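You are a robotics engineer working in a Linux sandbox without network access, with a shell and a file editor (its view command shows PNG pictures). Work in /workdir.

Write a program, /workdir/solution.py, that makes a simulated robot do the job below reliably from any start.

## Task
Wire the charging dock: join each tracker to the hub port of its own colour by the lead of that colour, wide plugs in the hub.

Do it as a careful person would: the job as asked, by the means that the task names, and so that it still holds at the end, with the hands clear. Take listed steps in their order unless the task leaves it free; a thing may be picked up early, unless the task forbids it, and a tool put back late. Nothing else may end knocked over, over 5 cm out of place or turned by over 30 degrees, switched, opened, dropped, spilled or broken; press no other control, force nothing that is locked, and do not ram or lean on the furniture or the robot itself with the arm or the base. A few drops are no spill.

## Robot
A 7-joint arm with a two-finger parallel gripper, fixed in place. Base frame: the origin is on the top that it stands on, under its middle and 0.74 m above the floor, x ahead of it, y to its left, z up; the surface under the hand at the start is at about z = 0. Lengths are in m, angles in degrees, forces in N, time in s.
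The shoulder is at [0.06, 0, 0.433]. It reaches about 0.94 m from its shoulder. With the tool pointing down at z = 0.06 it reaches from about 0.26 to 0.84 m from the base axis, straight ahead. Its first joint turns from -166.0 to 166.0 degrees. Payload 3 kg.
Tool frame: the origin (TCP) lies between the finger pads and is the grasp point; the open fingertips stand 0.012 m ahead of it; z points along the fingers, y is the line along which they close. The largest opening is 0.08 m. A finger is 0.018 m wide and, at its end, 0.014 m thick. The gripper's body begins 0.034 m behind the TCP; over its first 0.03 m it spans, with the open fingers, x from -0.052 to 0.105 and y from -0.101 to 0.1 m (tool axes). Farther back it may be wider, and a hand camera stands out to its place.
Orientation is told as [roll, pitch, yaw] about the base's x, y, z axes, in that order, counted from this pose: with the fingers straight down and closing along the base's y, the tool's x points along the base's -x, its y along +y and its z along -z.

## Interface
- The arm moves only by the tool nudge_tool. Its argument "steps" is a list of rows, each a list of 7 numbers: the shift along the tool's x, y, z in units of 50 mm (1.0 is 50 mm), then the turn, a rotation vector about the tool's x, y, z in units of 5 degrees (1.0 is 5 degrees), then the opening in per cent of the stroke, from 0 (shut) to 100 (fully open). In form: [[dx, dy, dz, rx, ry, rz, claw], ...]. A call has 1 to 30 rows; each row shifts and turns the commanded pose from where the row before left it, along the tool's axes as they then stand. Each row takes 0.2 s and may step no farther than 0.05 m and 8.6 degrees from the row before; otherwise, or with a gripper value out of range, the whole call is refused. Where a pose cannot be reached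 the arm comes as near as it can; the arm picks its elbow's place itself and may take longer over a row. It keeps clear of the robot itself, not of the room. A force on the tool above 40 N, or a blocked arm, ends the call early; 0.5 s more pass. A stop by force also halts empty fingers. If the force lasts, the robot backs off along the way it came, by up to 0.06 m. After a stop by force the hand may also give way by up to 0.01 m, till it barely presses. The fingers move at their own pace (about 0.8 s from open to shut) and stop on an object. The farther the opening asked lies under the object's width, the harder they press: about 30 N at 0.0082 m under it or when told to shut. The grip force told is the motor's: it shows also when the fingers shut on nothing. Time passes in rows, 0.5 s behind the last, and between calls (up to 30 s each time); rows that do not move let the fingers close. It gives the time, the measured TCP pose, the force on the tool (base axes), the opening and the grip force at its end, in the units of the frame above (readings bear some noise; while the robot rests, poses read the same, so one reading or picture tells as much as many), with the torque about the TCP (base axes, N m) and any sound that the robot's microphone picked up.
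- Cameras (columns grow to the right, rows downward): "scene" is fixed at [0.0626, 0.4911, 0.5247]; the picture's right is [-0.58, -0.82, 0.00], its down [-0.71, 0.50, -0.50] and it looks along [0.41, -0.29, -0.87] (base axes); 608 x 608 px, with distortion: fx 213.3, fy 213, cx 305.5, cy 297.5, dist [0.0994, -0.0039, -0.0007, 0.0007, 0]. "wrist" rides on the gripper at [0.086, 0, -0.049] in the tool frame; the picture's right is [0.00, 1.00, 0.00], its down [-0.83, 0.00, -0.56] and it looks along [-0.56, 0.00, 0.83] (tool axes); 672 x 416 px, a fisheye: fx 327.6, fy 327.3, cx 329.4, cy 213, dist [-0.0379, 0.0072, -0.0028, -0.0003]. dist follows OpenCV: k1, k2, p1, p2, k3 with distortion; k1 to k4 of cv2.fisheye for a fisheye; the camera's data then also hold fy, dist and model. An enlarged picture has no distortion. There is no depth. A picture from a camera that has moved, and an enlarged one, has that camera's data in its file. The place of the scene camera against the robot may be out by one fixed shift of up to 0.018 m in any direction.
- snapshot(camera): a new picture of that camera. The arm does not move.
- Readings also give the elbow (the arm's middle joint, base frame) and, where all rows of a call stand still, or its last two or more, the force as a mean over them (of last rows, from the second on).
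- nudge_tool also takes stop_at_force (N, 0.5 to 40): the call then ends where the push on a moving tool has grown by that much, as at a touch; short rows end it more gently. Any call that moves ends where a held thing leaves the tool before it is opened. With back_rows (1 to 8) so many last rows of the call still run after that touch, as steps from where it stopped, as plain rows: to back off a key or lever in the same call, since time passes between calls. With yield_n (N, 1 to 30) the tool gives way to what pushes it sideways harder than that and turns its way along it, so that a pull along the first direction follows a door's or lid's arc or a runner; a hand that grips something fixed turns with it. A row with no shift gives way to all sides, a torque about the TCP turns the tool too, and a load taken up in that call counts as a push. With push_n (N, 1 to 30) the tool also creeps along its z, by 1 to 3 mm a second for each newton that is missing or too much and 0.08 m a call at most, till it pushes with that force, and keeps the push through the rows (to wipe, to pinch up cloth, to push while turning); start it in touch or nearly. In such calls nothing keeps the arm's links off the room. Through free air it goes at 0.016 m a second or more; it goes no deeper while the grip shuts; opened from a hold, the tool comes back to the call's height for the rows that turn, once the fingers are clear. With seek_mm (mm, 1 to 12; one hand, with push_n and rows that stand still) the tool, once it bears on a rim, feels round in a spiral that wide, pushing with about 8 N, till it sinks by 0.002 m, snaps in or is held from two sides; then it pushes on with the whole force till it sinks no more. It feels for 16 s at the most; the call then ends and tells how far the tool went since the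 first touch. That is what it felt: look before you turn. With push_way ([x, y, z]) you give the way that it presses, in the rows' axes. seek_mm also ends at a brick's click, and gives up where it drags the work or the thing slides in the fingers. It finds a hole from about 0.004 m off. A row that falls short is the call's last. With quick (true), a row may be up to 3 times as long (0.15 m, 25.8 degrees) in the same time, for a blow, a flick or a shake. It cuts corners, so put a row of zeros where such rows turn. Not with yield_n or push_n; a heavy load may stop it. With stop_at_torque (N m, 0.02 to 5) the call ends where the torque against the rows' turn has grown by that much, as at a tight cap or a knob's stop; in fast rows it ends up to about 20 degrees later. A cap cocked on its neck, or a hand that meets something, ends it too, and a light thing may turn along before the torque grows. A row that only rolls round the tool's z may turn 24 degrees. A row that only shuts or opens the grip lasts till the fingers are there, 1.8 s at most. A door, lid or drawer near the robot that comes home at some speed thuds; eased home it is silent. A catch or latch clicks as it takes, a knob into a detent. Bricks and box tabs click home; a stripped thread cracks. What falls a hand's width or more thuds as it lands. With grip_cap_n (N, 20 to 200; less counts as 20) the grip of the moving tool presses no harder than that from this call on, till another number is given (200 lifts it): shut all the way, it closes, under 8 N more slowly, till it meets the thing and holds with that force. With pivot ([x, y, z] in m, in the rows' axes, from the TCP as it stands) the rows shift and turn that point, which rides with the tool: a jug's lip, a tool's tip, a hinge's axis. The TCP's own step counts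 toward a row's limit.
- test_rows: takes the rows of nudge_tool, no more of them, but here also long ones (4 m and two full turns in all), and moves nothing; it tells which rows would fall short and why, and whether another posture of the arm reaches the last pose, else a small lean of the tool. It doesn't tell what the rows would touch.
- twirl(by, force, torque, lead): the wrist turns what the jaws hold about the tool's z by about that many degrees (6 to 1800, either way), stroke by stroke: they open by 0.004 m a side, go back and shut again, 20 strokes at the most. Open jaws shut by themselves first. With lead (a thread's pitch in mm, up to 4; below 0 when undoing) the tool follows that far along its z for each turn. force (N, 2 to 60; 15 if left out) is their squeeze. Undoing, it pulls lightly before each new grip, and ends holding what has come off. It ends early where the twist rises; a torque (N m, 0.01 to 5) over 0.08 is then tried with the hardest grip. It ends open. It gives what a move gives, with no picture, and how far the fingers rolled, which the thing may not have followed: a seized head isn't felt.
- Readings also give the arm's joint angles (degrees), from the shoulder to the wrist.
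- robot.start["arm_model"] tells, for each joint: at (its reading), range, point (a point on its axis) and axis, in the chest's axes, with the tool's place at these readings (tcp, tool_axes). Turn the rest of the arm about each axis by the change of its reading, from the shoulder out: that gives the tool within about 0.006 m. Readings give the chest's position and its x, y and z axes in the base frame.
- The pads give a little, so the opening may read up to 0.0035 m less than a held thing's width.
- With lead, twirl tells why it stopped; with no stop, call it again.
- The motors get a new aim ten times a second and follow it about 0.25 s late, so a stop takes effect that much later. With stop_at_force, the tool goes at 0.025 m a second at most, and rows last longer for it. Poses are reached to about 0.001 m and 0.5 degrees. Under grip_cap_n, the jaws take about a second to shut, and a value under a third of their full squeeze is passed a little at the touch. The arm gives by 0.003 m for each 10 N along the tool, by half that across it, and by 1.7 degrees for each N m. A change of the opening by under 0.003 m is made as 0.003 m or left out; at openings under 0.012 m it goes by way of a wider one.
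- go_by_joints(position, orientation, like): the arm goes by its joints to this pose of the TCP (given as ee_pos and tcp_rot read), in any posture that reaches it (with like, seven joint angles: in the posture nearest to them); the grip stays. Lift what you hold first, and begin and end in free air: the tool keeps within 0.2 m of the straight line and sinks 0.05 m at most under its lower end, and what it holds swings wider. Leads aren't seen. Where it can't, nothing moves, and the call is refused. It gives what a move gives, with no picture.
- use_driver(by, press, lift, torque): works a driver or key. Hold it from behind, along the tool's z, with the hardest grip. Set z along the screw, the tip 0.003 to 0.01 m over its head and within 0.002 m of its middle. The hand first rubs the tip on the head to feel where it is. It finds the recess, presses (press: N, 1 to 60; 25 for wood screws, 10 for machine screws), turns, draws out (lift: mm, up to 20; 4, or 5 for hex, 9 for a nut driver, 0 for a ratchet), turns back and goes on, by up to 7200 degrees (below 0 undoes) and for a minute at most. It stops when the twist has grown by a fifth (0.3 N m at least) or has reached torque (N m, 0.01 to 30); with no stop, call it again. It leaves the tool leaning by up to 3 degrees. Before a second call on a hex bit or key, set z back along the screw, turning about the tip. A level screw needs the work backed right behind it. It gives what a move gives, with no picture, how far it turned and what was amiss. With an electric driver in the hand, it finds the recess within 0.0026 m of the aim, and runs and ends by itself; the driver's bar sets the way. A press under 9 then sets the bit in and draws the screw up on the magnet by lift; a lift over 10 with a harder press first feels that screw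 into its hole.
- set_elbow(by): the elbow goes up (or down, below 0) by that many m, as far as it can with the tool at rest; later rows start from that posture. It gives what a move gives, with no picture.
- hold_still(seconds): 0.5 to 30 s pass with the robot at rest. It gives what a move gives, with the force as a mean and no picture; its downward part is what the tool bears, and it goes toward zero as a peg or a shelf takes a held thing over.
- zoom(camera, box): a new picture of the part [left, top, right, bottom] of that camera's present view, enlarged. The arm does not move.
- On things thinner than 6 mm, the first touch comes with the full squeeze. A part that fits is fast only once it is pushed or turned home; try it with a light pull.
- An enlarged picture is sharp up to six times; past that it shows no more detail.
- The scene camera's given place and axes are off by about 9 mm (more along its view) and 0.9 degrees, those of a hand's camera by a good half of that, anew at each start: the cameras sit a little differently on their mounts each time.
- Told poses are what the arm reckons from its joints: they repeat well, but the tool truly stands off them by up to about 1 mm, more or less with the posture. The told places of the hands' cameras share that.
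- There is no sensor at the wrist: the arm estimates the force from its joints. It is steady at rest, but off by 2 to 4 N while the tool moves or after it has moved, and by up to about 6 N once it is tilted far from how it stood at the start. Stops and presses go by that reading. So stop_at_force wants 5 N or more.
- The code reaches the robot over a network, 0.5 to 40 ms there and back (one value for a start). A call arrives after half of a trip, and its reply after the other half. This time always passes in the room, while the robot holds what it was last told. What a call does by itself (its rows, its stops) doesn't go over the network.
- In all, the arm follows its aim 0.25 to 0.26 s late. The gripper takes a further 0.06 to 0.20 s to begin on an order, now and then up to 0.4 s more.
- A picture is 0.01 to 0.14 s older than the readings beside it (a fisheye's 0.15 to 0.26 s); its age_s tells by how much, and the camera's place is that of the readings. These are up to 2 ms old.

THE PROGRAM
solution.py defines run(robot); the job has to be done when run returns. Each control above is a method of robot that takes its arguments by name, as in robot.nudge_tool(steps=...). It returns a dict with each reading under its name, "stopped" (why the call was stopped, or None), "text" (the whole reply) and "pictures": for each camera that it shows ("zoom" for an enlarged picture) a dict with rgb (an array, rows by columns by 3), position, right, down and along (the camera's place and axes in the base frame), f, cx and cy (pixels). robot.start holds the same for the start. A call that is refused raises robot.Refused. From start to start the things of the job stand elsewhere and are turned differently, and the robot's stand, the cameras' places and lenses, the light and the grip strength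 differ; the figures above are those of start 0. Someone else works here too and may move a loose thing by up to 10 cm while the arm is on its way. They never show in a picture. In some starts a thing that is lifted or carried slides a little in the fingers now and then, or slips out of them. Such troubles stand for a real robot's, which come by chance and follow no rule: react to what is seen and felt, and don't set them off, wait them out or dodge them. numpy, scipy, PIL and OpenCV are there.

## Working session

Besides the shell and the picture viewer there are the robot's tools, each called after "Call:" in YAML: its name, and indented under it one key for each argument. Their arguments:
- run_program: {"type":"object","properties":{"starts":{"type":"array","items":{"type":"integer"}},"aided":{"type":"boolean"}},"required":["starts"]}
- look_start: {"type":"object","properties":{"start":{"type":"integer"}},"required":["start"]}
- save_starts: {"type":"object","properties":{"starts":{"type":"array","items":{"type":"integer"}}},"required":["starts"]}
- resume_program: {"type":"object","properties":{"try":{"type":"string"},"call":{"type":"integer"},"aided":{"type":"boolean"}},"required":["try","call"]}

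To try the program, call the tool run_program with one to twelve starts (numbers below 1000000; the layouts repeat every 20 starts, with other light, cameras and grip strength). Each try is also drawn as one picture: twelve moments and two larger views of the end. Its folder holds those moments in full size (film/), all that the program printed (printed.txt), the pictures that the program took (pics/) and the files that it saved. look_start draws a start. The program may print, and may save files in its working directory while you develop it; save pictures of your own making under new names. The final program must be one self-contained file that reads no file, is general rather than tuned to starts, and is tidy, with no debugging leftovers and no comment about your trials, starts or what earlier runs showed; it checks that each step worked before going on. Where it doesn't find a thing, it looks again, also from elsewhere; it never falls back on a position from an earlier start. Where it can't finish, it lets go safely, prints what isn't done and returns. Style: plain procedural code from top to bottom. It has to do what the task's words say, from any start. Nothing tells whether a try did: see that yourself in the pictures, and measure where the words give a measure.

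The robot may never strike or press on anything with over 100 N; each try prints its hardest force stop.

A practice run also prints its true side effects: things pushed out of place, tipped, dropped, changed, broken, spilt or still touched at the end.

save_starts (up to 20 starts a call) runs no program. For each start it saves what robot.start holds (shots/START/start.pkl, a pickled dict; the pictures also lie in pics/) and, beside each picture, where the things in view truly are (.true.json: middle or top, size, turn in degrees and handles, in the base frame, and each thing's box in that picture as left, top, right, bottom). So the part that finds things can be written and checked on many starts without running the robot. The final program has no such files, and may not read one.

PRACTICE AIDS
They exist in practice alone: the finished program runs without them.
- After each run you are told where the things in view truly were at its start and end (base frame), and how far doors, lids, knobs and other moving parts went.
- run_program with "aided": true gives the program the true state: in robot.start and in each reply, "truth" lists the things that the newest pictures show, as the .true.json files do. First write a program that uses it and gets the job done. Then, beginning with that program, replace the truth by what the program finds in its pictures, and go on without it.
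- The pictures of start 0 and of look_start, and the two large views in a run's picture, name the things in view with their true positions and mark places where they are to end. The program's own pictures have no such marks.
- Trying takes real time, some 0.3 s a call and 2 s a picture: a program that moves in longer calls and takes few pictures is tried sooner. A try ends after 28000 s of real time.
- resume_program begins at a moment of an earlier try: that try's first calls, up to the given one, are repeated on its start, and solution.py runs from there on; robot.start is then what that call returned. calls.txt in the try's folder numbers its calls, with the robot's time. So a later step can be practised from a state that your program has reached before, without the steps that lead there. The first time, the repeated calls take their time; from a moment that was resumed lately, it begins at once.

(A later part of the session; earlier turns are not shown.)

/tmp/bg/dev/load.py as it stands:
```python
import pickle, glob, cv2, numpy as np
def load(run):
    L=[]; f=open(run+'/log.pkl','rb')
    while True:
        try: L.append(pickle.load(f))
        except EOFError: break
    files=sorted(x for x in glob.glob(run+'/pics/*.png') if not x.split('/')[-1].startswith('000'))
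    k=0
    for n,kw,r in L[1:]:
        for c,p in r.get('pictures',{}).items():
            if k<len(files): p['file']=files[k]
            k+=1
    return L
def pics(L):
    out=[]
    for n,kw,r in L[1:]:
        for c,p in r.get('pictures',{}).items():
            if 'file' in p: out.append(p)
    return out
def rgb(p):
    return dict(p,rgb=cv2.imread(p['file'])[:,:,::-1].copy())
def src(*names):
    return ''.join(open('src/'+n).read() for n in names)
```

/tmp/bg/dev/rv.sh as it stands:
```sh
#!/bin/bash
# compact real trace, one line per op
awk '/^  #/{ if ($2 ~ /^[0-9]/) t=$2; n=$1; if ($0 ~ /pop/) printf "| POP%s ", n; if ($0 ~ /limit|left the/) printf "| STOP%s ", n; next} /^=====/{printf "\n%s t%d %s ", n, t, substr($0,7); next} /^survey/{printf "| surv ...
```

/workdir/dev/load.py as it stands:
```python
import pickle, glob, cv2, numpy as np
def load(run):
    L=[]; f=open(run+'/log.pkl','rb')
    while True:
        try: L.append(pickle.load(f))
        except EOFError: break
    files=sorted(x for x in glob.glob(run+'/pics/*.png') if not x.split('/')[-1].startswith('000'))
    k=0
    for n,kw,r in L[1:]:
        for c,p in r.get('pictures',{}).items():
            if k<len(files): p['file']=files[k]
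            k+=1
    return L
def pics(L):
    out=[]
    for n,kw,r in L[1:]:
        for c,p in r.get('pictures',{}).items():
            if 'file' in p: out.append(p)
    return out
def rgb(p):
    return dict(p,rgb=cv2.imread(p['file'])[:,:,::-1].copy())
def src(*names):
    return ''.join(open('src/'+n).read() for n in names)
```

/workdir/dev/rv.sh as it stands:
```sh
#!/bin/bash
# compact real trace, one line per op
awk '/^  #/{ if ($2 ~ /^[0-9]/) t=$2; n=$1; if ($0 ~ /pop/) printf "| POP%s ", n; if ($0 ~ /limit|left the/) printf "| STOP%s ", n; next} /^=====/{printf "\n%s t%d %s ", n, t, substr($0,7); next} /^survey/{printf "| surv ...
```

```bash
cd /workdir; cat /tmp/r19.log; for n in 82 98; do echo "== $n"; dev/rv.sh runs/019_start$n 330; done
```

```text
2 OK   ops 29 pops 1 t 519 hard 30 cpu 498
8 FAIL bn ww  ops 39 pops 1 t 712 hard 45 cpu 708
11 OK   ops 15 pops 0 t 316 hard 0 cpu 247
3 OK   ops 19 pops 0 t 367 hard 10 cpu 336
13 OK   ops 19 pops 1 t 409 hard 17 cpu 440
19 OK   ops 17 pops 1 t 364 hard 18 cpu 252
18 FAIL rn  ops 31 pops 0 t 624 hard 12 cpu 576
1 OK   ops 14 pops 0 t 301 hard 0 cpu 196
0 FAIL bn ww wn  ops 46 pops 0 t 717 hard 14 cpu 488
5 OK   ops 12 pops 0 t 269 hard 0 cpu 185
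4 OK   ops 15 pops 0 t 319 hard 11 cpu 255
6 OK   ops 14 pops 0 t 303 hard 0 cpu 199
7 OK   ops 14 pops 0 t 295 hard 12 cpu 318
9 FAIL bw  ops 33 pops 0 t 503 hard 16 cpu 298
10 OK   ops 15 pops 0 t 326 hard 26 cpu 243
12 OK   ops 14 pops 0 t 311 hard 0 cpu 247
14 OK   ops 12 pops 0 t 273 hard 0 cpu 184
16 OK   ops 14 pops 0 t 318 hard 0 cpu 212
15 OK   ops 22 pops 0 t 437 hard 7 cpu 388
17 OK   ops 17 pops 0 t 334 hard 11 cpu 307
== 82
| calibration [-3.02 1.55 -0.76 -4.43 -1.73 0.67 2.57] [274.75 270.74 -0.34 -2.4] 0.24 [60, 59, 64, 180, 180] | rims [0.87 0.86 0.84 0.83 0.85 0.18] | calibration [-2.75 2.33 -4.37 -0.25 -3.02 0.58 23.51] [274.75 270.73 -0.35 -2.22] 0.28 [60, 60, 63, 204, 204, 28, 50] | discs [0.118, -0.262, 0.19, -0.19, -0.118] [[0.4, 0.12, -0.
#22 t27 green narrow 0.98 [-74. 92.9] -35 -0.39 | grip body at 0 tilt 25 open 18 price 0.05 | in hand narrow 0.89 [-0.1 1.7 0. -8.8 0.] 0.93 [-0.1 0.6 1.4 -7.6 -39.6] | seek snap -0.0 [0.0001, -0.006, 0.0018] | seat green narrow 0.76 [-0.3 -1.8 0. -8. 0.] 
#36 t53 green wide 0.94 [-42.8 56.3] 52 0.41 | grip body at 0 tilt 14 roll -8 open 22 price 0.24 | in hand wide 0.8 [-0.2 1.7 0. 27.4 0.] 0.84 [-0.2 2.9 -1.4 23.3 -55.8] | seek snap 0.1 [0.001, -0.0078, 0.0019] | seat green wide 0.86 [0.3 -2.2 0. -3.1 0.] 
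#50 t84 red wide 0.95 [136.4 167.6] 1 0.48 | grip collar at -23 tilt 7 open 22 run-in 24 out [-1. 53.] price 2.82 | take failed 3.7 
#56 t94 red wide 0.95 [136.2 167.4] 0 0.33 | grip cord at -24 tilt 7 open 12 out [-0. 60.] price 3.73 | put down [145. 120.] 0 
#69 t114 red wide 0.96 [139.6 123.8] -12 0.46 | grip collar at -23 tilt 7 open 12 run-in -2 price 1.04 | in hand wide 0.92 [-0.6 1.3 0. -20.2 0.] 0.91 [-0.5 0.5 1. -18.1 3.1] | in hand narrow 0.54 [-1.6 1.2 0. -59.4 0.] 0.7 [-1.5 -3.3 6.3 -54. 112.1] | seek snap 0.5 [0.0001, -0.0069, 0.0016] | seat red wide 0.77 [0.2 -1.7 0. 6.8
#87 t143 red narrow 0.95 [34.7 184.6] -117 -0.49 | grip body at 0 tilt 14 open 18 price 0.00 | in hand narrow 0.72 [-0.4 2.1 0. 5.2 0.] 0.81 [-0.2 -0.8 1.9 -0. -114.6] | seek snap -1.2 [0.0002, -0.0056, 0.0014] | seat red narrow 0.67 [0.1 -0.2 0. 5. 0.] 
#103 t174 yellow wide 0.93 [147.8 26.6] -14 0.35 | grip collar at -23 tilt 7 open 12 run-in -2 price 0.50 | in hand wide 0.91 [0.4 2.9 0. 33.8 0.] 0.9 [0.4 2. 1.2 34.4 -5.] | in hand narrow 0.56 [-1.7 2.8 0. 3.1 0.] 0.63 [-1.1 -0.1 3.9 4.5 44.6] | seek snap 1.0 [-0.0002, -0.0068, 0.0011] | seat yellow wide 0.66 [-0.2 0.2 0. -9. 
#119 t197 yellow narrow 0.76 [75.3 44.7] 2 True -0.23 | grip any at 0 tilt 7 open 15 price 3.07 | taut 7 stopped in row 25: the force on the tool changed by as much as was asked; the commanded pose now lies on the row's line, as far along as the tool got [-2.5, -1.6, 2.0] | put down [210. 171.] 122 
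#134 t226 yellow narrow 0.75 [238.1 195.9] 130 True -0.28 | grip tipping at 0 tilt 2 roll -16 open 0 price 1.00 | STOP#137 
#141 t243 yellow narrow 0.76 [245.9 189.6] 127 True -0.15 | grip tipping at 0 tilt 2 roll 16 open 0 price 1.19 
#148 t261 yellow narrow 0.79 [248.4 191.3] 125 True -0.13 | grip any at 10 tilt 7 open 15 price 3.26 | taut 7 stopped in row 25: the force on the tool changed by as much as was asked; the commanded pose now lies on the row's line, as far along as the tool got [-2.4, -3.9, 0.2] | put down [190. 199.] 130 
#161 t288 yellow narrow 0.77 [203.1 214.8] 152 True -0.14 | grip tipping at 0 tilt 2 turn -180 roll -16 open 0 price 1.24 
#168 t302 yellow narrow 0.76 [208.1 216.6] 149 True -0.12 | grip any at 10 tilt 7 open 15 price 3.41 | taut 5 stopped in row 25: the force on the tool changed by as much as was asked; the commanded pose now lies on the row's line, as far along as the tool got [-3.6, -1.8, 0.3] | put down [227. 141.] 114 
#181 t330 yellow narrow 0.76 [242.1 147.9] 134 True -0.26 | grip tipping at 0 tilt 2 turn -180 roll -16 open 0 price 2.01 
#188 t344 yellow narrow 0.74 [251. 150.1] 129 True -0.12 | grip tipping at 0 tilt 2 turn -180 roll 16 open 0 price 1.20 
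#195 t358 yellow narrow 0.74 [252.7 155.] 128 True -0.14 | grip any at 10 tilt 7 turn -15 open 21 price 3.58 | taut 7 stopped in row 25: the force on the tool changed by as much as was asked; the commanded pose now lies on the row's line, as far along as the tool got [0.2, -1.9, 1.0] | put down [210. 171.] 122 
#208 t384 yellow narrow 0.77 [221.6 180.6] 148 True -0.18 | grip tipping at 0 tilt 2 turn -180 roll -16 open 0 price 1.65 
#215 t397 yellow narrow 0.78 [225.3 192.1] 146 True -0.14 | grip tipping at 0 tilt 2 roll -16 open 0 price 2.43 | STOP#218 
#222 t416 yellow narrow 0.76 [227.1 196.1] 145 True -0.1 | grip any at -12 tilt 7 turn 15 open 21 price 3.58 | taut 8 stopped in row 25: the force on the tool changed by as much as was asked; the commanded pose now lies on the row's line, as far along as the tool got [-2.1, -0.9, 2.0] | put down [190. 199.] 130 
#239 t448 yellow narrow 0.45 [73.5 239.1] -151 True 0.0 | grip cord at -44 tilt 20 turn -13 open 12 out [4. -60.] price 4.17 | take failed 32.4 
#245 t463 white narrow 0.9 [-290.6 101.2] 2 -0.3 | grip body at 0 tilt 25 open 18 price 0.29 | in hand narrow 0.96 [-0.1 1.8 0. -12.8 0.] 0.98 [0.2 0.9 2.9 -3.8 -243.3] | seek snap 0.3 [0.0003, -0.0048, 0.0005] | seat white narrow 0.97 [0.1 -1.6 0. 8.3 0.] 
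#260 t490 white wide 0.9 [-217.3 78.1] -38 0.34 | grip cord at -76 tilt 7 turn 32 open 12 out [29. 53.] price 4.51 | put down [-50. 120.] 52 
#275 t517 white wide 0.62 [-173.9 154.9] -104 -0.02 | grip cord at -40 tilt 7 turn 59 open 12 out [60. -0.] price 4.39 | put down [-50. 100.] 34 
#290 t547 white wide 0.78 [-52.7 162.2] 151 0.41 | grip collar at -23 tilt 7 open 12 run-in -2 price 0.63 | in hand wide 1.04 [-0.1 2.9 0. 20.6 0.] 1.05 [-0.1 1.4 2. 21.1 17.3] | seek snap 1.2 [-0.0002, -0.0065, 0.0012] | seat white wide 0.96 [0.3 -1.1 0. -1. 0.] 
#306 t577 blue wide 0.97 [-132. 85.6] -1 0.4 | grip collar at -23 tilt 7 open 22 run-in 36 out [1. 52.] price 2.71 | take failed 0.3 0.0151 
#315 t590 blue wide 0.97 [-131.7 85.6] -1 0.44 | grip any at 10 tilt 7 open 22 price 3.22 | put down [-20. 170.] 34 
#328 t608 blue wide 0.81 [-11.2 140.7] 51 0.27 | grip collar at -23 tilt 7 open 12 run-in -2 price 0.63 | in hand wide 0.51 [0.3 2.9 0. -41.2 0.] 0.66 [0.2 2.4 3. -25.6 -131.3] | in hand narrow 0.41 [2.4 2.8 0. -49.5 0.] 0.55 [2.2 2. 3.2 -34.6 -154.8] | seek 10.7 [0.0016, -0.0002, -0.0002] | STOP#340 | press False False 0.0053 [
#354 t675 blue narrow 0.88 [-199.3 16.4] -43 -0.36 | grip cord at -152 tilt 7 turn -41 open 12 price 6.79 | take failed 3.8 0.0 
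#362 t690 blue narrow 0.92 [-196.7 20.] -42 -0.46 | grip cord at -148 tilt 20 turn -36 open 12 price 7.86 | take failed 3.7 0.0 | Not done: these plugs are not in their ports: narrow yellow, narrow blue 

== 98
| calibration [-0.07 0.57 1.5 -5.55 -1.56 -7.29 6.3] [375.7 271.17 0.19 3.15] 0.3 [60, 60, 61, 180, 180] | rims [0.85 0.83 0.83 0.87 0.88 0.18] | calibration [-0.66 0.35 2.14 -6.97 0.68 -4.34 1.5] [375.76 271.17 0.21 -0.64] 0.4 [60, 60, 61, 204, 204, 43, 40] | discs [-0.262, -0.19, -0.118, 0.118, 0.19] [[-0.81, -0.15, 0.4, -0.44
#22 t30 green narrow 0.97 [-62.5 86.] 23 -0.54 | grip body at 0 tilt 25 open 18 price 0.05 | in hand narrow 0.91 [0.5 0.3 0. 5.2 0.] 0.88 [0.5 -0.1 0.6 5.4 20.4] | seek snap -2.1 [0.0006, -0.0063, 0.0012] | seat green narrow 0.77 [0.5 -1.3 0. -9. 0.] 
#36 t56 green wide 0.95 [-26.7 104.9] 67 0.25 | grip body at 0 tilt 14 open 22 price 0.00 | in hand wide 0.84 [0.8 1.4 0. 9.3 0.] 0.88 [0.8 2.7 -1.6 6.8 4.6] | seek snap -1.3 [0.0002, -0.007, 0.0009] | seat green wide 0.91 [0.4 -1.5 0. 1.3 0.] 
#50 t82 red wide 0.96 [129. 161.9] 4 0.47 | grip collar at -23 tilt 7 open 22 run-in 48 out [-3. 52.] price 2.50 | take failed 3.2 
#56 t92 red wide 0.96 [128.6 161.5] 3 0.32 | grip cord at -24 tilt 7 open 12 out [-3. 60.] price 3.73 | put down [160. 145.] 17 
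#69 t113 red wide 0.97 [155.4 144.4] 6 0.47 | grip collar at -23 tilt 7 open 22 run-in 24 price 1.25 | in hand wide 0.92 [0.4 0.9 0. -24.7 0.] 0.92 [0.4 1.7 -1. -26.7 -38.4] | in hand narrow 0.47 [0.9 0.9 0. -20. 0.] 0.61 [0.1 -3.9 6.1 -25.9 113.] | seek snap -0.9 [0.0005, -0.0072, 0.0019] | seat red wide 0.71 [0.4 -1.4 0. 2.2 0
#87 t144 red narrow 0.95 [9.7 194.] -93 -0.5 | grip body at 0 tilt 14 open 18 price 0.00 | in hand narrow 0.86 [0.8 -0.6 0. -2.6 0.] 0.85 [0.8 -1.7 1.1 -3.2 -0.2] | seek snap -1.4 [-0.0007, -0.0055, 0.0013] | seat red narrow 0.66 [-0. -0.8 0. 26.7 0.] 
#103 t177 yellow narrow 0.7 [56.7 95.2] -24 -0.23 | grip body at -3 tilt 25 open 18 run-in 34 out [13. 30.] price 3.93 | take failed 0.1 0.0114 
#113 t194 yellow narrow 0.79 [54.3 117.] -33 -0.23 | grip body at -2 tilt 35 turn -10 open 22 run-in 14 price 3.65 | take failed 3.0 
#119 t203 yellow narrow 0.64 [58.7 112.3] -30 -0.16 | grip any at 20 tilt 7 open 18 price 3.69 | put down [55. 60.] 0 
#130 t219 yellow narrow 0.87 [58.2 60.2] -12 -0.26 | grip body at 0 tilt 25 open 18 price 0.09 | in hand narrow 0.92 [0.8 -0.9 0. 3.6 0.] 0.91 [0.8 -2.1 2. 3. 29.1] | seek snap -2.2 [0.0007, -0.0064, 0.0009] | seat yellow narrow 0.56 [0.4 0.3 0. 34.1 0.] 
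#145 t243 yellow wide 0.8 [120.7 46.7] -26 0.8 | grip cord at -44 tilt 7 turn 9 open 12 out [24. 55.] price 4.03 | put down [70. 60.] -17 
#160 t267 yellow wide 0.5 [101.7 83.6] 68 0.15 | grip cord at -16 tilt 7 turn -50 open 12 out [-49. 35.] price 7.21 | put down [130. 145.] 0 
#173 t291 yellow wide 0.74 [137.2 121.8] -6 True -0.15 | grip tipping at 0 tilt 2 roll 16 open 0 price 1.00 
#180 t303 yellow wide 0.73 [136.5 121.2] -8 True -0.33 | grip tipping at 0 tilt 2 turn -180 roll 16 open 0 price 1.32 
#187 t323 yellow wide 0.77 [116.1 120.2] -26 True -0.2 | grip any at 0 tilt 7 open 15 out [6. 12.] price 3.49 | taut 2 None [4.2, -2.6, -1.3] | put down [-82. 185.] -118 
#201 t356 yellow wide 0.9 [-70.9 177.8] -78 0.38 | grip collar at -24 tilt 7 turn 8 open 15 run-in -1 price 0.84 | in hand wide 0.71 [-0.2 3. 0. -66.4 0.] 0.98 [-0.4 1.3 0.1 -64.3 -183.3] | seek -23.6 [0.0, -0.0326, 0.0062] | in hand wide 0.1 [0.1 12.3 0. -3.7 0.] 0.31 [0.8 18.6 12.2 35. -1.1] | taut 6 stopped in row 26: the for
#221 t410 yellow wide 0.93 [-71.2 130.2] -79 0.35 | grip collar at -23 tilt 7 open 22 run-in 12 price 0.80 | take failed 0.1 0.015 
#230 t426 blue wide 0.93 [-122.8 109.1] 1 0.4 | grip body at -3 tilt 14 open 22 run-in 24 price 1.34 | STOP#234 | in hand wide 0.73 [0.6 18.6 0. -8.3 0.] 0.82 [0.6 19.3 -0.9 -7.1 11.7] | put down [-110. 60.] 0 
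#245 t447 blue wide 0.92 [-108.9 76.8] -4 0.37 | grip body at 0 tilt 14 open 22 price 0.00 | STOP#248 | in hand wide 0.86 [0.5 1.5 0. 10.8 0.] 0.86 [0.4 2.5 -1.1 10.1 -52.2] | seek snap -0.7 [0.0, -0.0062, 0.0006] | seat blue wide 0.77 [-0.5 -0.9 0. 1.7 0.] 
#260 t473 blue narrow 0.92 [-165.4 84.2] -47 -0.3 | grip body at 0 tilt 14 open 18 price 0.00 | in hand narrow 0.84 [0.6 -1.1 0. -5.5 0.] 0.84 [0.7 -1.9 -0.1 -2.1 -122.4] | seek snap -1.9 [0.0001, -0.0061, 0.0021] | seat blue narrow 0.65 [0.5 -0.8 0. -16.7 0.] 
#274 t501 white wide 0.91 [-227. 105.] -6 0.25 | grip collar at -23 tilt 7 open 12 run-in -2 out [3. 28.] price 0.50 | in hand wide 0.85 [0.1 1.6 0. -38.8 0.] 1.03 [-0.2 -2.1 0.3 -38.4 -251.8] | in hand narrow 0.74 [-1.1 1.6 0. -99.1 0.] 0.9 [-1.6 -4.6 3.3 -66. -199.9] | STOP#285 | seek -25.2 [-0.0007, -0.03, -0.0014] | survey 
#296 t540 white narrow 0.71 [-197.6 121.] -83 -0.26 | grip collar at -23 tilt 7 open 12 run-in -2 out [51. 7.] price 1.70 | take failed 3.2 0.0 
#305 t555 white narrow 0.71 [-202.6 109.2] -74 -0.23 | grip collar at -23 tilt 7 open 12 run-in -2 out [34. 10.] price 3.70 | STOP#312 
#320 t579 white narrow 0.93 [-183.8 32.8] -39 -0.29 | grip body at 0 tilt 14 roll 11 open 18 price 0.33 | in hand narrow 0.98 [0.3 0.2 0. -17.7 0.] 0.99 [0.2 0.3 0.5 -16.6 -47.3] | seek 1.9 [-0.0024, -0.0033, 0.0039] | seat white narrow 0.9 [2.4 2.8 0. -111.7 0.] | seat white narrow 0.92 [2.1 2.9 0. -112.6 0.] 
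#336 t618 white narrow proud | press True True 0.0048 [-0.5, 30.1, -1.0] | seat white narrow 0.95 [0.5 -0.8 0. -24.3 0.] 
#349 t634 white wide 0.92 [39.5 27.] 34 0.36 | grip cord at -96 tilt 7 turn 4 open 12 out [-40. 45.] price 4.84 | take failed 0.1 0.0 
#357 t647 white wide 0.92 [40.1 27.2] 34 0.33 | grip cord at -80 tilt 20 turn 4 open 12 out [-40. 44.] price 5.99 | put down [-50. 80.] 34 
#370 t669 white wide 0.99 [-52.2 80.4] 35 0.33 | grip cord at -80 tilt 20 turn 4 open 12 out [-37. 47.] price 4.72 | take failed 0.2 0.0 
#378 t682 white wide 0.99 [-52. 80.4] 35 0.36 | grip cord at -80 tilt 7 turn 4 open 12 out [-37. 47.] price 5.85 | take failed 0.3 0.0 
#386 t694 white wide 0.99 [-52.3 80.1] 34 0.34 | grip cord at -76 tilt 20 turn 4 open 12 out [-37. 47.] price 7.73 | take failed 0.1 0.0 | Not done: these plugs are not in their ports: wide yellow, wide white 
```

View /workdir/runs/019_start82/film.png

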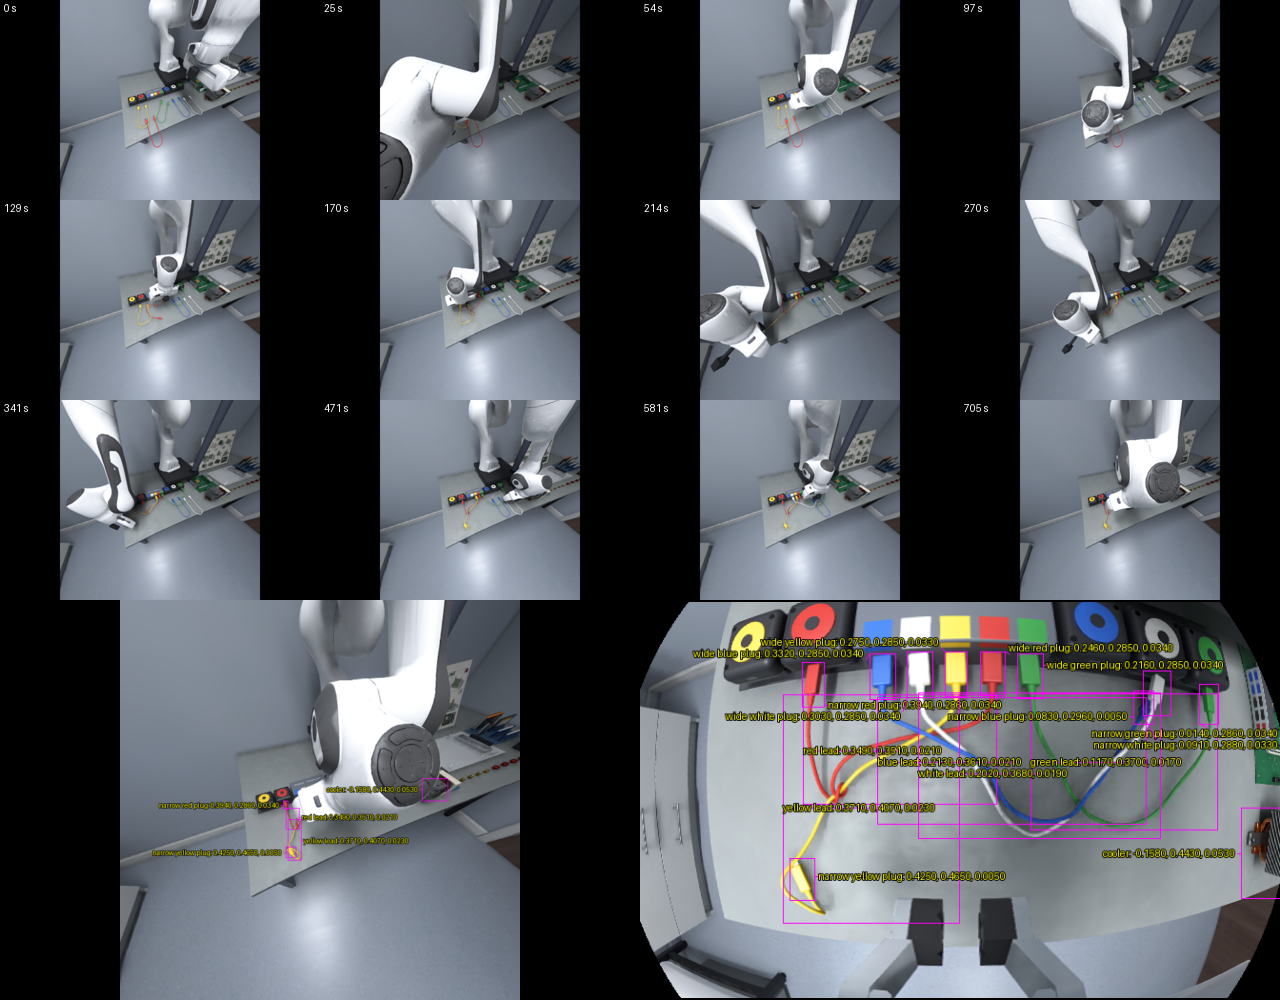

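```bash
cd /workdir; cat dev/tr.py; awk '/#13[0-9] |#14[0-8] /' runs/019_start82/trace.txt | cut -c1-260; python3 dev/tr.py runs/019_start82 100 240 yn
```

```text
import sys,re; sys.path.insert(0,'dev')
from load import *
np.set_printoptions(suppress=True,linewidth=200)
# tr.py RUN first last name...: the calls in the dock's frame with the true places of these plugs (gw, rn, ...)
run=sys.argv[1]; L=load(run); C=dict(r='red',y='yellow',g='green',b='blue',w='white'); K=dict(w='wide',n='narrow')
for l in open(run+'/trace.txt'):
    if l.startswith('calibration'): o=np.array([float(x) for x in re.findall(r'\[(.*?)\]',l)[1].split()][:2]+[0])
o=np.round((o-[0,21,0])/25)*25+[0,21,0]
for i in range(int(sys.argv[2]),int(sys.argv[3])+1):
    f,kw,r=L[i]
    if 'ee_pos' not in r: continue
    s=''
    for a in sys.argv[4:]:
        for t in r.get('truth',[]):
            if t['name']==f'{K[a[1]]} {C[a[0]]} plug': s+=' %s %s %d %d'%(a,(np.array(t['centre'])*1000-o).round().astype(int),t['yaw']%360-180,t['tilt'])
    print('#%d t%.0f'%(i,r['t']),(np.array(r['ee_pos'])*1000-o).round(1),np.round(r['tcp_rot']).astype(int),'F',np.round(r.get('mean force',r['force'])).astype(int),'w%.1f'%(r['gripper_width']*1000),s,r.get('heard',''),(r['stopped'] or '')[11:60])
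  #130 220.6 [0.4821, 0.4393, 0.0899] [0.2, 7.2, -148.5] F [1.2, -1.6, 1.2] w 0.0223 0.1 [21, 47, 22, 112, -47, 23, -132]  
  #131 224.4 [0.4645, 0.475, 0.1224] [0.1, 31.8, 90.0] F [2.2, -1.0, 2.7] w 0.0223 0.2 [54, 54, 0, 81, -19, 73, -25]  
  #132 zoom {'camera': 'wrist', 'box': [165, 5, 495, 335]}
  #133 226.2 [0.4938, 0.4967, 0.1225] [0.2, 31.8, 90.1] F [-1.4, -1.5, 0.6] w 0.0223 0.0 [54, 61, 0, 68, -18, 79, -28]  
  #134 zoom {'camera': 'wrist', 'box': [165, 5, 495, 335]}
  #135 test_rows every row is in reach
  #136 231.9 [0.5108, 0.469, 0.0561] [16.1, 1.7, -139.8] F [2.5, -1.5, 3.3] w 0.0 27.9 [34, 56, 16, 94, -47, 41, -138]  
  #137 234.1 [0.5112, 0.4687, 0.0272] [16.1, 1.8, -139.8] F [-0.6, -0.7, 3.4] w 0.0004 0.0 [35, 60, 14, 91, -48, 40, -137]  stopped in row 9: the force on the tool passed its limit at 40 N (the readings are from after the stop); the commanded pose is now the m
  #138 237.8 [0.4992, 0.4826, 0.019] [16.1, 1.7, -139.9] F [1.1, -1.3, 3.3] w 0.0 0.1 [37, 61, 15, 89, -48, 41, -136]  
  #139 239.5 [0.4989, 0.4825, 0.0904] [16.0, 1.8, -139.8] F [1.5, -0.4, 1.7] w 0.0221 0.1 [34, 52, 18, 95, -46, 44, -138]  
  #140 243.4 [0.4941, 0.4959, 0.1225] [0.3, 32.2, 89.8] F [0.5, -0.6, 2.9] w 0.0221 0.1 [54, 61, 0, 67, -18, 79, -28]  
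  #141 zoom {'camera': 'wrist', 'box': [165, 5, 495, 335]}
  #142 test_rows every row is in reach
  #143 249.8 [0.5229, 0.4572, 0.0565] [-16.1, 2.1, -143.5] F [1.0, -1.3, 2.2] w 0.0 29.6 [5, 65, 38, 98, -37, 30, -159]  
  #144 252.1 [0.5226, 0.457, 0.0246] [-16.0, 2.0, -143.5] F [3.0, -1.9, 3.5] w 0.0 30.2 [7, 68, 36, 95, -38, 29, -159]  stopped in row 9: the force on the tool changed by as much as was asked; the commanded pose now lies on the row's line, as far along as the 
  #145 255.6 [0.5342, 0.4415, 0.0213] [-16.1, 2.1, -143.6] F [1.6, 0.5, 2.2] w 0.0 29.5 [5, 69, 36, 95, -38, 29, -161]  
  #146 257.4 [0.5339, 0.4418, 0.0895] [-16.0, 2.2, -143.6] F [2.1, -0.1, 0.1] w 0.0221 0.1 [1, 61, 40, 101, -36, 32, -160]  
  #147 261.6 [0.5009, 0.4915, 0.1222] [0.0, 32.1, 89.9] F [-0.4, -0.2, 3.6] w 0.0221 0.1 [53, 61, 1, 67, -20, 79, -28]  
  #148 zoom {'camera': 'wrist', 'box': [165, 5, 495, 335]}
#100 t172 [118.3 121.  132.2] [ 0 22 90] F [ 0 -1  3] w15.3  yn [87 49  5] 4 90  
#102 t174 [154.2 134.8 131.3] [ 0 22 90] F [ 0 -1  2] w15.3  yn [87 49  5] 4 90  
#105 t178 [153.9  51.6  56.3] [ 0  7 76] F [2 0 3] w12.4  yn [87 49  5] 4 90  
#106 t180 [154.2  51.6  13.5] [ 0  7 76] F [ 0 -3  8] w12.4  yn [87 48  5] 4 90  
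#107 t181 [153.3  50.   14.2] [ 0  7 76] F [1 1 2] w12.4  yn [87 48  5] 4 90  
#108 t182 [153.3  50.   14.3] [ 0  7 76] F [1 1 3] w5.0  yn [87 48  5] 4 90  
#110 t186 [-0.2 79.5 89.7] [ 0  7 90] F [0 0 2] w5.0  yn [76 46  6] -175 90  
#112 t188 [-0.1 47.6 43. ] [ 0  9 88] F [2 1 3] w4.8  yn [75 46  7] -178 90  
#113 t192 [ 0.6 38.  44.5] [ 0  6 88] F [ 2 11  2] w4.8  yn [76 46  7] -178 90 snap row 3: it sank and bears again, or is held from t
#114 t193 [ 0.5 37.9 45.4] [ 0  6 88] F [2 0 1] w12.0  yn [76 46  7] -178 90  
#115 t194 [ 0.7 40.  90.1] [ 0  6 88] F [1 0 2] w12.0  yn [76 46  7] -178 90  
#116 t196 [  0.  120.7 132.4] [ 0 22 90] F [ 1 -1  2] w12.0  yn [76 46  7] -178 90  
#118 t198 [ 75.6 135.1 131.5] [ 0 22 90] F [1 0 3] w12.0  yn [76 46  7] -178 90  
#121 t201 [74.4 46.  56.4] [ 0  7 92] F [ 2 -1  3] w16.0  yn [76 46  7] -178 90  
#122 t203 [75.7 46.2 13.2] [ 0  7 92] F [1 0 6] w15.8  yn [76 46  7] -178 90  
#123 t204 [75.7 46.2 13.2] [ 0  7 92] F [1 1 4] w8.2  yn [75 46  6] -3 90  
#125 t209 [209.4 170.3  90.3] [   0    7 -148] F [-1 -1  0] w8.2  yn [209 170  83] 122 90  
#126 t214 [287.9 218.9  88.5] [   0    7 -148] F [-2 -2  2] w8.2  yn [288 219  82] 125 90  row 25: the force on the tool changed by as much 
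#127 t216 [210.  171.2  58. ] [   0    7 -148] F [1 0 3] w8.2  yn [210 171  51] 134 90  
#128 t218 [209.  169.8  13.7] [   0    7 -148] F [ 1 -1  3] w8.2  yn [209 170   7] 128 90  
#129 t219 [209.  169.8  13.6] [   0    7 -148] F [ 1 -1  3] w22.3  yn [237 196  11] 60 70  
#130 t221 [207.1 168.3  89.9] [   0    7 -148] F [ 1 -2  1] w22.3  yn [237 193  12] 51 65  
#131 t224 [189.5 204.  122.4] [ 0 32 90] F [ 2 -1  3] w22.3  yn [237 193  12] 51 65  
#133 t226 [218.8 225.7 122.5] [ 0 32 90] F [-1 -2  1] w22.3  yn [237 193  12] 51 65  
#136 t232 [235.8 198.   56.1] [  16    2 -140] F [ 2 -2  3] w0.0  yn [237 193  12] 51 65  
#137 t234 [236.2 197.7  27.2] [  16    2 -140] F [-1 -1  3] w0.4  yn [238 195   8] 127 90  row 9: the force on the tool passed its limit at 
#138 t238 [224.2 211.6  19. ] [  16    2 -140] F [ 1 -1  3] w0.0  yn [235 195   5] 116 90  
#139 t240 [223.9 211.5  90.4] [  16    2 -140] F [2 0 2] w22.1  yn [244 188  12] 44 66  
#140 t243 [219.1 224.9 122.5] [ 0 32 90] F [ 0 -1  3] w22.1  yn [244 188  12] 44 66  
#143 t250 [247.9 186.2  56.5] [ -16    2 -144] F [ 1 -1  2] w0.0  yn [244 188  12] 44 66  
#144 t252 [247.6 186.   24.6] [ -16    2 -144] F [ 3 -2  4] w0.0  yn [243 191   6] -82 90  row 9: the force on the tool changed by as much a
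#145 t256 [259.2 170.5  21.3] [ -16    2 -144] F [2 0 2] w0.0  yn [250 184   6] -58 88  
#146 t257 [258.9 170.8  89.5] [ -16    2 -144] F [2 0 0] w22.1  yn [246 189   7] 34 86  
#147 t262 [225.9 220.5 122.2] [ 0 32 90] F [0 0 4] w22.1  yn [246 189   7] 34 86  
#150 t268 [255.7 195.8  56.1] [   0    7 -146] F [ 0 -2  2] w16.0  yn [246 189   7] 34 86  
#151 t270 [255.3 194.9  13.5] [   0    7 -146] F [ 2 -1  3] w16.0  yn [246 189   7] 34 86  
#152 t271 [255.5 194.9  13.2] [   0    7 -146] F [ 2 -1  4] w8.2  yn [247 189   7] 34 86  
#154 t273 [197.2 204.6  89.7] [   0    7 -140] F [ 1 -2  0] w8.2  yn [189 198  84] 38 85  
#155 t278 [268.8 263.5  88.8] [   0    7 -140] F [-2 -4  0] w8.2  yn [261 257  83] 35 85  row 25: the force on the tool changed by as much 
#156 t280 [196.8 205.3  58.4] [   0    7 -140] F [ 3 -2  2] w8.2  yn [188 199  52] 39 85  
#157 t282 [196.8 204.1  13.6] [   0    7 -140] F [ 1 -1  2] w8.2  yn [188 198   8] 39 85  
#158 t283 [196.8 204.1  13.5] [   0    7 -140] F [ 1 -2  2] w22.3  yn [202 212  10] 61 75  
#159 t285 [195.  203.4  89.5] [   0    7 -140] F [1 0 1] w22.3  yn [202 212  10] 61 74  
#160 t289 [171.  229.7 123.1] [ 0 32 90] F [ 0 -1  2] w22.3  yn [202 212  10] 61 74  
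#163 t293 [207.1 213.2  57.1] [16  2 63] F [ 1 -1  2] w0.0  yn [202 212  10] 61 74  
#164 t295 [206.2 212.6  26.2] [16  2 63] F [ 1 -1  3] w0.0  yn [202 213   7] 60 87  row 9: the force on the tool changed by as much a
#165 t299 [222.  204.6  22.6] [16  2 63] F [-2  0  6] w0.0  yn [209 211   8] -21 88  
#166 t300 [221.9 204.3  89.1] [16  2 63] F [2 0 0] w22.1  yn [208 214   9] 58 77  
#167 t302 [192.2 235.8 122.1] [ 0 32 90] F [ 1 -1  0] w22.1  yn [208 214   9] 58 77  
#170 t309 [212.6 223.3  56.4] [   0    7 -122] F [ 2 -1  1] w16.0  yn [208 214   9] 58 77  
#171 t311 [212.1 223.2  13.1] [   0    7 -122] F [2 0 2] w16.0  yn [208 214   9] 58 77  row 9: the force on the tool changed by as much a
#172 t312 [213.  222.6  13.3] [   0    7 -122] F [1 0 1] w8.2  yn [207 214   9] 58 77  
#174 t315 [236.  143.5  89.9] [   0    7 -156] F [ 0 -1  1] w8.2  yn [226 139  86] 24 76  
#175 t321 [321.4 182.   87.8] [   0    7 -156] F [-4 -2  0] w8.2  yn [312 178  84] 24 76  row 25: the force on the tool changed by as much 
#176 t322 [235.6 144.2  57. ] [   0    7 -156] F [ 1 -2  3] w8.2  yn [226 140  53] 23 77  
#177 t324 [234.7 142.7  13.4] [   0    7 -156] F [ 1 -1  3] w8.2  yn [225 139  10] 23 77  
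#178 t326 [234.6 142.7  13.3] [   0    7 -156] F [ 1 -1  3] w22.3  yn [240 145  11] 42 68  
#179 t327 [232.7 142.5  90.3] [   0    7 -156] F [3 0 0] w22.3  yn [240 145  11] 42 68  
#180 t331 [203.8 175.7 123. ] [ 0 32 90] F [0 0 2] w22.3  yn [240 145  11] 42 68  
#183 t335 [244.8 145.4  56. ] [16  2 45] F [1 0 3] w0.0  yn [240 145  11] 42 68  
#184 t337 [245.7 144.   25.8] [16  2 45] F [1 0 3] w0.0  yn [242 147   7] 40 87  row 9: the force on the tool changed by as much a
#185 t341 [257.7 131.7  22.8] [16  2 45] F [-1  1  5] w0.0  yn [249 144   8] -40 89  
#186 t342 [257.6 130.7  88.7] [16  2 45] F [ 0 -1 -1] w22.1  yn [249 147  11] 39 71  
#187 t345 [225.6 176.2 123.1] [ 0 32 90] F [-1  0  2] w22.1  yn [249 147  11] 39 71  
#190 t349 [249.7 152.3  56.3] [-16   2  38] F [-1 -1  3] w0.0  yn [249 147  11] 39 71  
#191 t351 [249.5 151.2  25.9] [-16   2  38] F [ 0 -1  4] w0.0  yn [251 148   7] 42 88  row 9: the force on the tool changed by as much a
#192 t354 [237.4 166.6  24. ] [-16   2  38] F [ 0 -1  6] w0.0  yn [245 156   7] 123 90  
#193 t356 [238.1 165.8  88.4] [-16   2  38] F [1 0 0] w22.1  yn [251 152  11] 38 71  
#194 t358 [231.  180.2 121.9] [ 0 32 90] F [1 0 2] w22.1  yn [251 152  11] 38 71  
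#197 t364 [260.3 159.9  56.5] [   0    7 -157] F [1 0 3] w22.1  yn [251 152  11] 38 71  
#198 t366 [260.1 159.4  13.1] [   0    7 -158] F [ 1 -2  6] w22.1  yn [251 152  11] 38 71  
#199 t367 [260.  159.3  13.1] [   0    7 -158] F [ 1 -1  5] w8.4  yn [250 155  11] 22 71  
#201 t369 [218.3 175.2  90.3] [   0    7 -148] F [ 1 -1  3] w8.2  yn [209 169  88] 32 72  
#202 t374 [296.5 224.4  89.2] [   0    7 -148] F [ 0 -2  1] w8.2  yn [287 219  87] 31 72  row 25: the force on the tool changed by as much 
#203 t376 [219.3 174.8  57.7] [   0    7 -148] F [1 0 4] w8.2  yn [210 169  55] 31 71  
#204 t378 [217.6 176.1  13.3] [   0    7 -148] F [ 1 -2  4] w8.2  yn [208 170  11] 31 71  
#205 t379 [217.1 175.1  13.1] [   0    7 -148] F [ 1 -1  3] w22.3  yn [220 177  12] 69 64  
#206 t381 [215.7 173.8  89.6] [   0    7 -148] F [ 1 -2  1] w22.3  yn [220 177  13] 63 64  
#207 t384 [188.5 203.9 122.7] [ 0 32 90] F [ 0 -1  2] w22.3  yn [220 177  13] 63 64  
#210 t388 [225.8 178.5  56.2] [16  2 59] F [ 1 -1  3] w0.0  yn [220 177  13] 63 64  
#211 t391 [224.7 178.3  25.2] [16  2 59] F [1 0 2] w0.0  yn [217 188   8] 101 85  row 9: the force on the tool changed by as much a
#212 t394 [241.2 168.7  20.7] [16  2 59] F [-1  0  4] w0.0  yn [227 185   7] -25 90  
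#213 t396 [240.  167.9  88.7] [16  2 59] F [0 0 1] w22.1  yn [225 189  11] 57 69  
#214 t398 [208.1 204.7 122.4] [ 0 32 90] F [2 0 2] w22.1  yn [225 189  11] 57 69  
#217 t404 [223.  193.5  57. ] [  16    2 -123] F [ 1 -2  2] w0.0  yn [225 189  11] 57 69  
#218 t407 [222.1 193.1  25.3] [  16    2 -123] F [ 3 -2  3] w0.0  yn [227 190   7] 121 89  row 9: the force on the tool passed its limit at 
#219 t410 [207.  202.9  21.5] [  16    2 -123] F [ 2 -3  3] w0.0  yn [220 195   6] 147 90  
#220 t412 [206.6 203.4  89.2] [  16    2 -123] F [ 0 -2  2] w22.1  yn [226 193  11] 55 69  
#221 t416 [211.3 217.  122.9] [ 0 32 90] F [-1 -2  2] w22.1  yn [226 193  11] 55 69  
#224 t423 [220.  183.6  56.4] [   0    7 -110] F [0 0 3] w22.1  yn [226 193  11] 55 69  
#225 t426 [220.1 184.8  13.5] [   0    7 -110] F [ 2 -1  2] w22.1  yn [226 193  11] 55 69  
#226 t426 [220.1 184.7  13.3] [   0    7 -110] F [ 2 -1  2] w9.0  yn [224 196  11] 70 71  
#228 t429 [180.4 190.5  90.9] [   0    7 -140] F [ 2 -2  2] w9.0  yn [189 198  88] 39 71  
#229 t434 [249.6 249.3  89.8] [   0    7 -140] F [-2 -1  2] w9.0  yn [258 257  88] 40 71  row 25: the force on the tool changed by as much 
#230 t436 [180.1 190.   57.2] [   0    7 -140] F [-1 -2  2] w9.0  yn [189 198  55] 40 71  
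#231 t438 [180.5 190.   13.2] [   0    7 -140] F [ 0 -3  9] w9.0  yn [189 198  11] 40 71  
#232 t439 [180.4 190.1  13.2] [   0    7 -140] F [1 0 3] w22.1  yn [193 204  14] 78 61  
#233 t441 [178.7 188.7  89.4] [   0    7 -140] F [ 0 -1  1] w22.1  yn [191 205  81] 20 58  
#234 t445 [170.7 228.8 122.1] [ 0 32 90] F [1 0 3] w22.1  yn [180 221 103] -82 46  
#236 t447 [117.8 236.  122.7] [ 0 32 90] F [3 0 2] w22.1  yn [127 228 104] -81 46  
#238 t448 [ 86.3 235.6 122.5] [ 0 32 90] F [ 2 -2  3] w22.1  yn [ 96 228 103] -81 46  
```

```bash
cd /workdir; cat dev/mont.py; python3 dev/mont.py runs/019_start82 119 134 141 148 161 168 181 188 195
```

```text
import sys; sys.path.insert(0,'dev')
from load import *
run=sys.argv[1]; L=load(run)
ims=[]
for a in sys.argv[2:]:
    n=int(a)
    while not any('file' in p for p in L[n][2].get('pictures',{}).values()) or L[n][0] not in('zoom','snapshot'): n+=1
    p=list(L[n][2]['pictures'].values())[0]
    im=cv2.imread(p['file']); s=600/im.shape[0]; im=cv2.resize(im,(600,600),interpolation=cv2.INTER_AREA)
    cv2.putText(im,'#%d'%n,(5,22),0,0.8,(0,0,255),2); ims.append(im)
c=min(3,len(ims))
while len(ims)%c: ims.append(0*ims[0])
cv2.imwrite('/tmp/m.png',np.vstack([np.hstack(ims[i:i+c]) for i in range(0,len(ims),c)]))
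```

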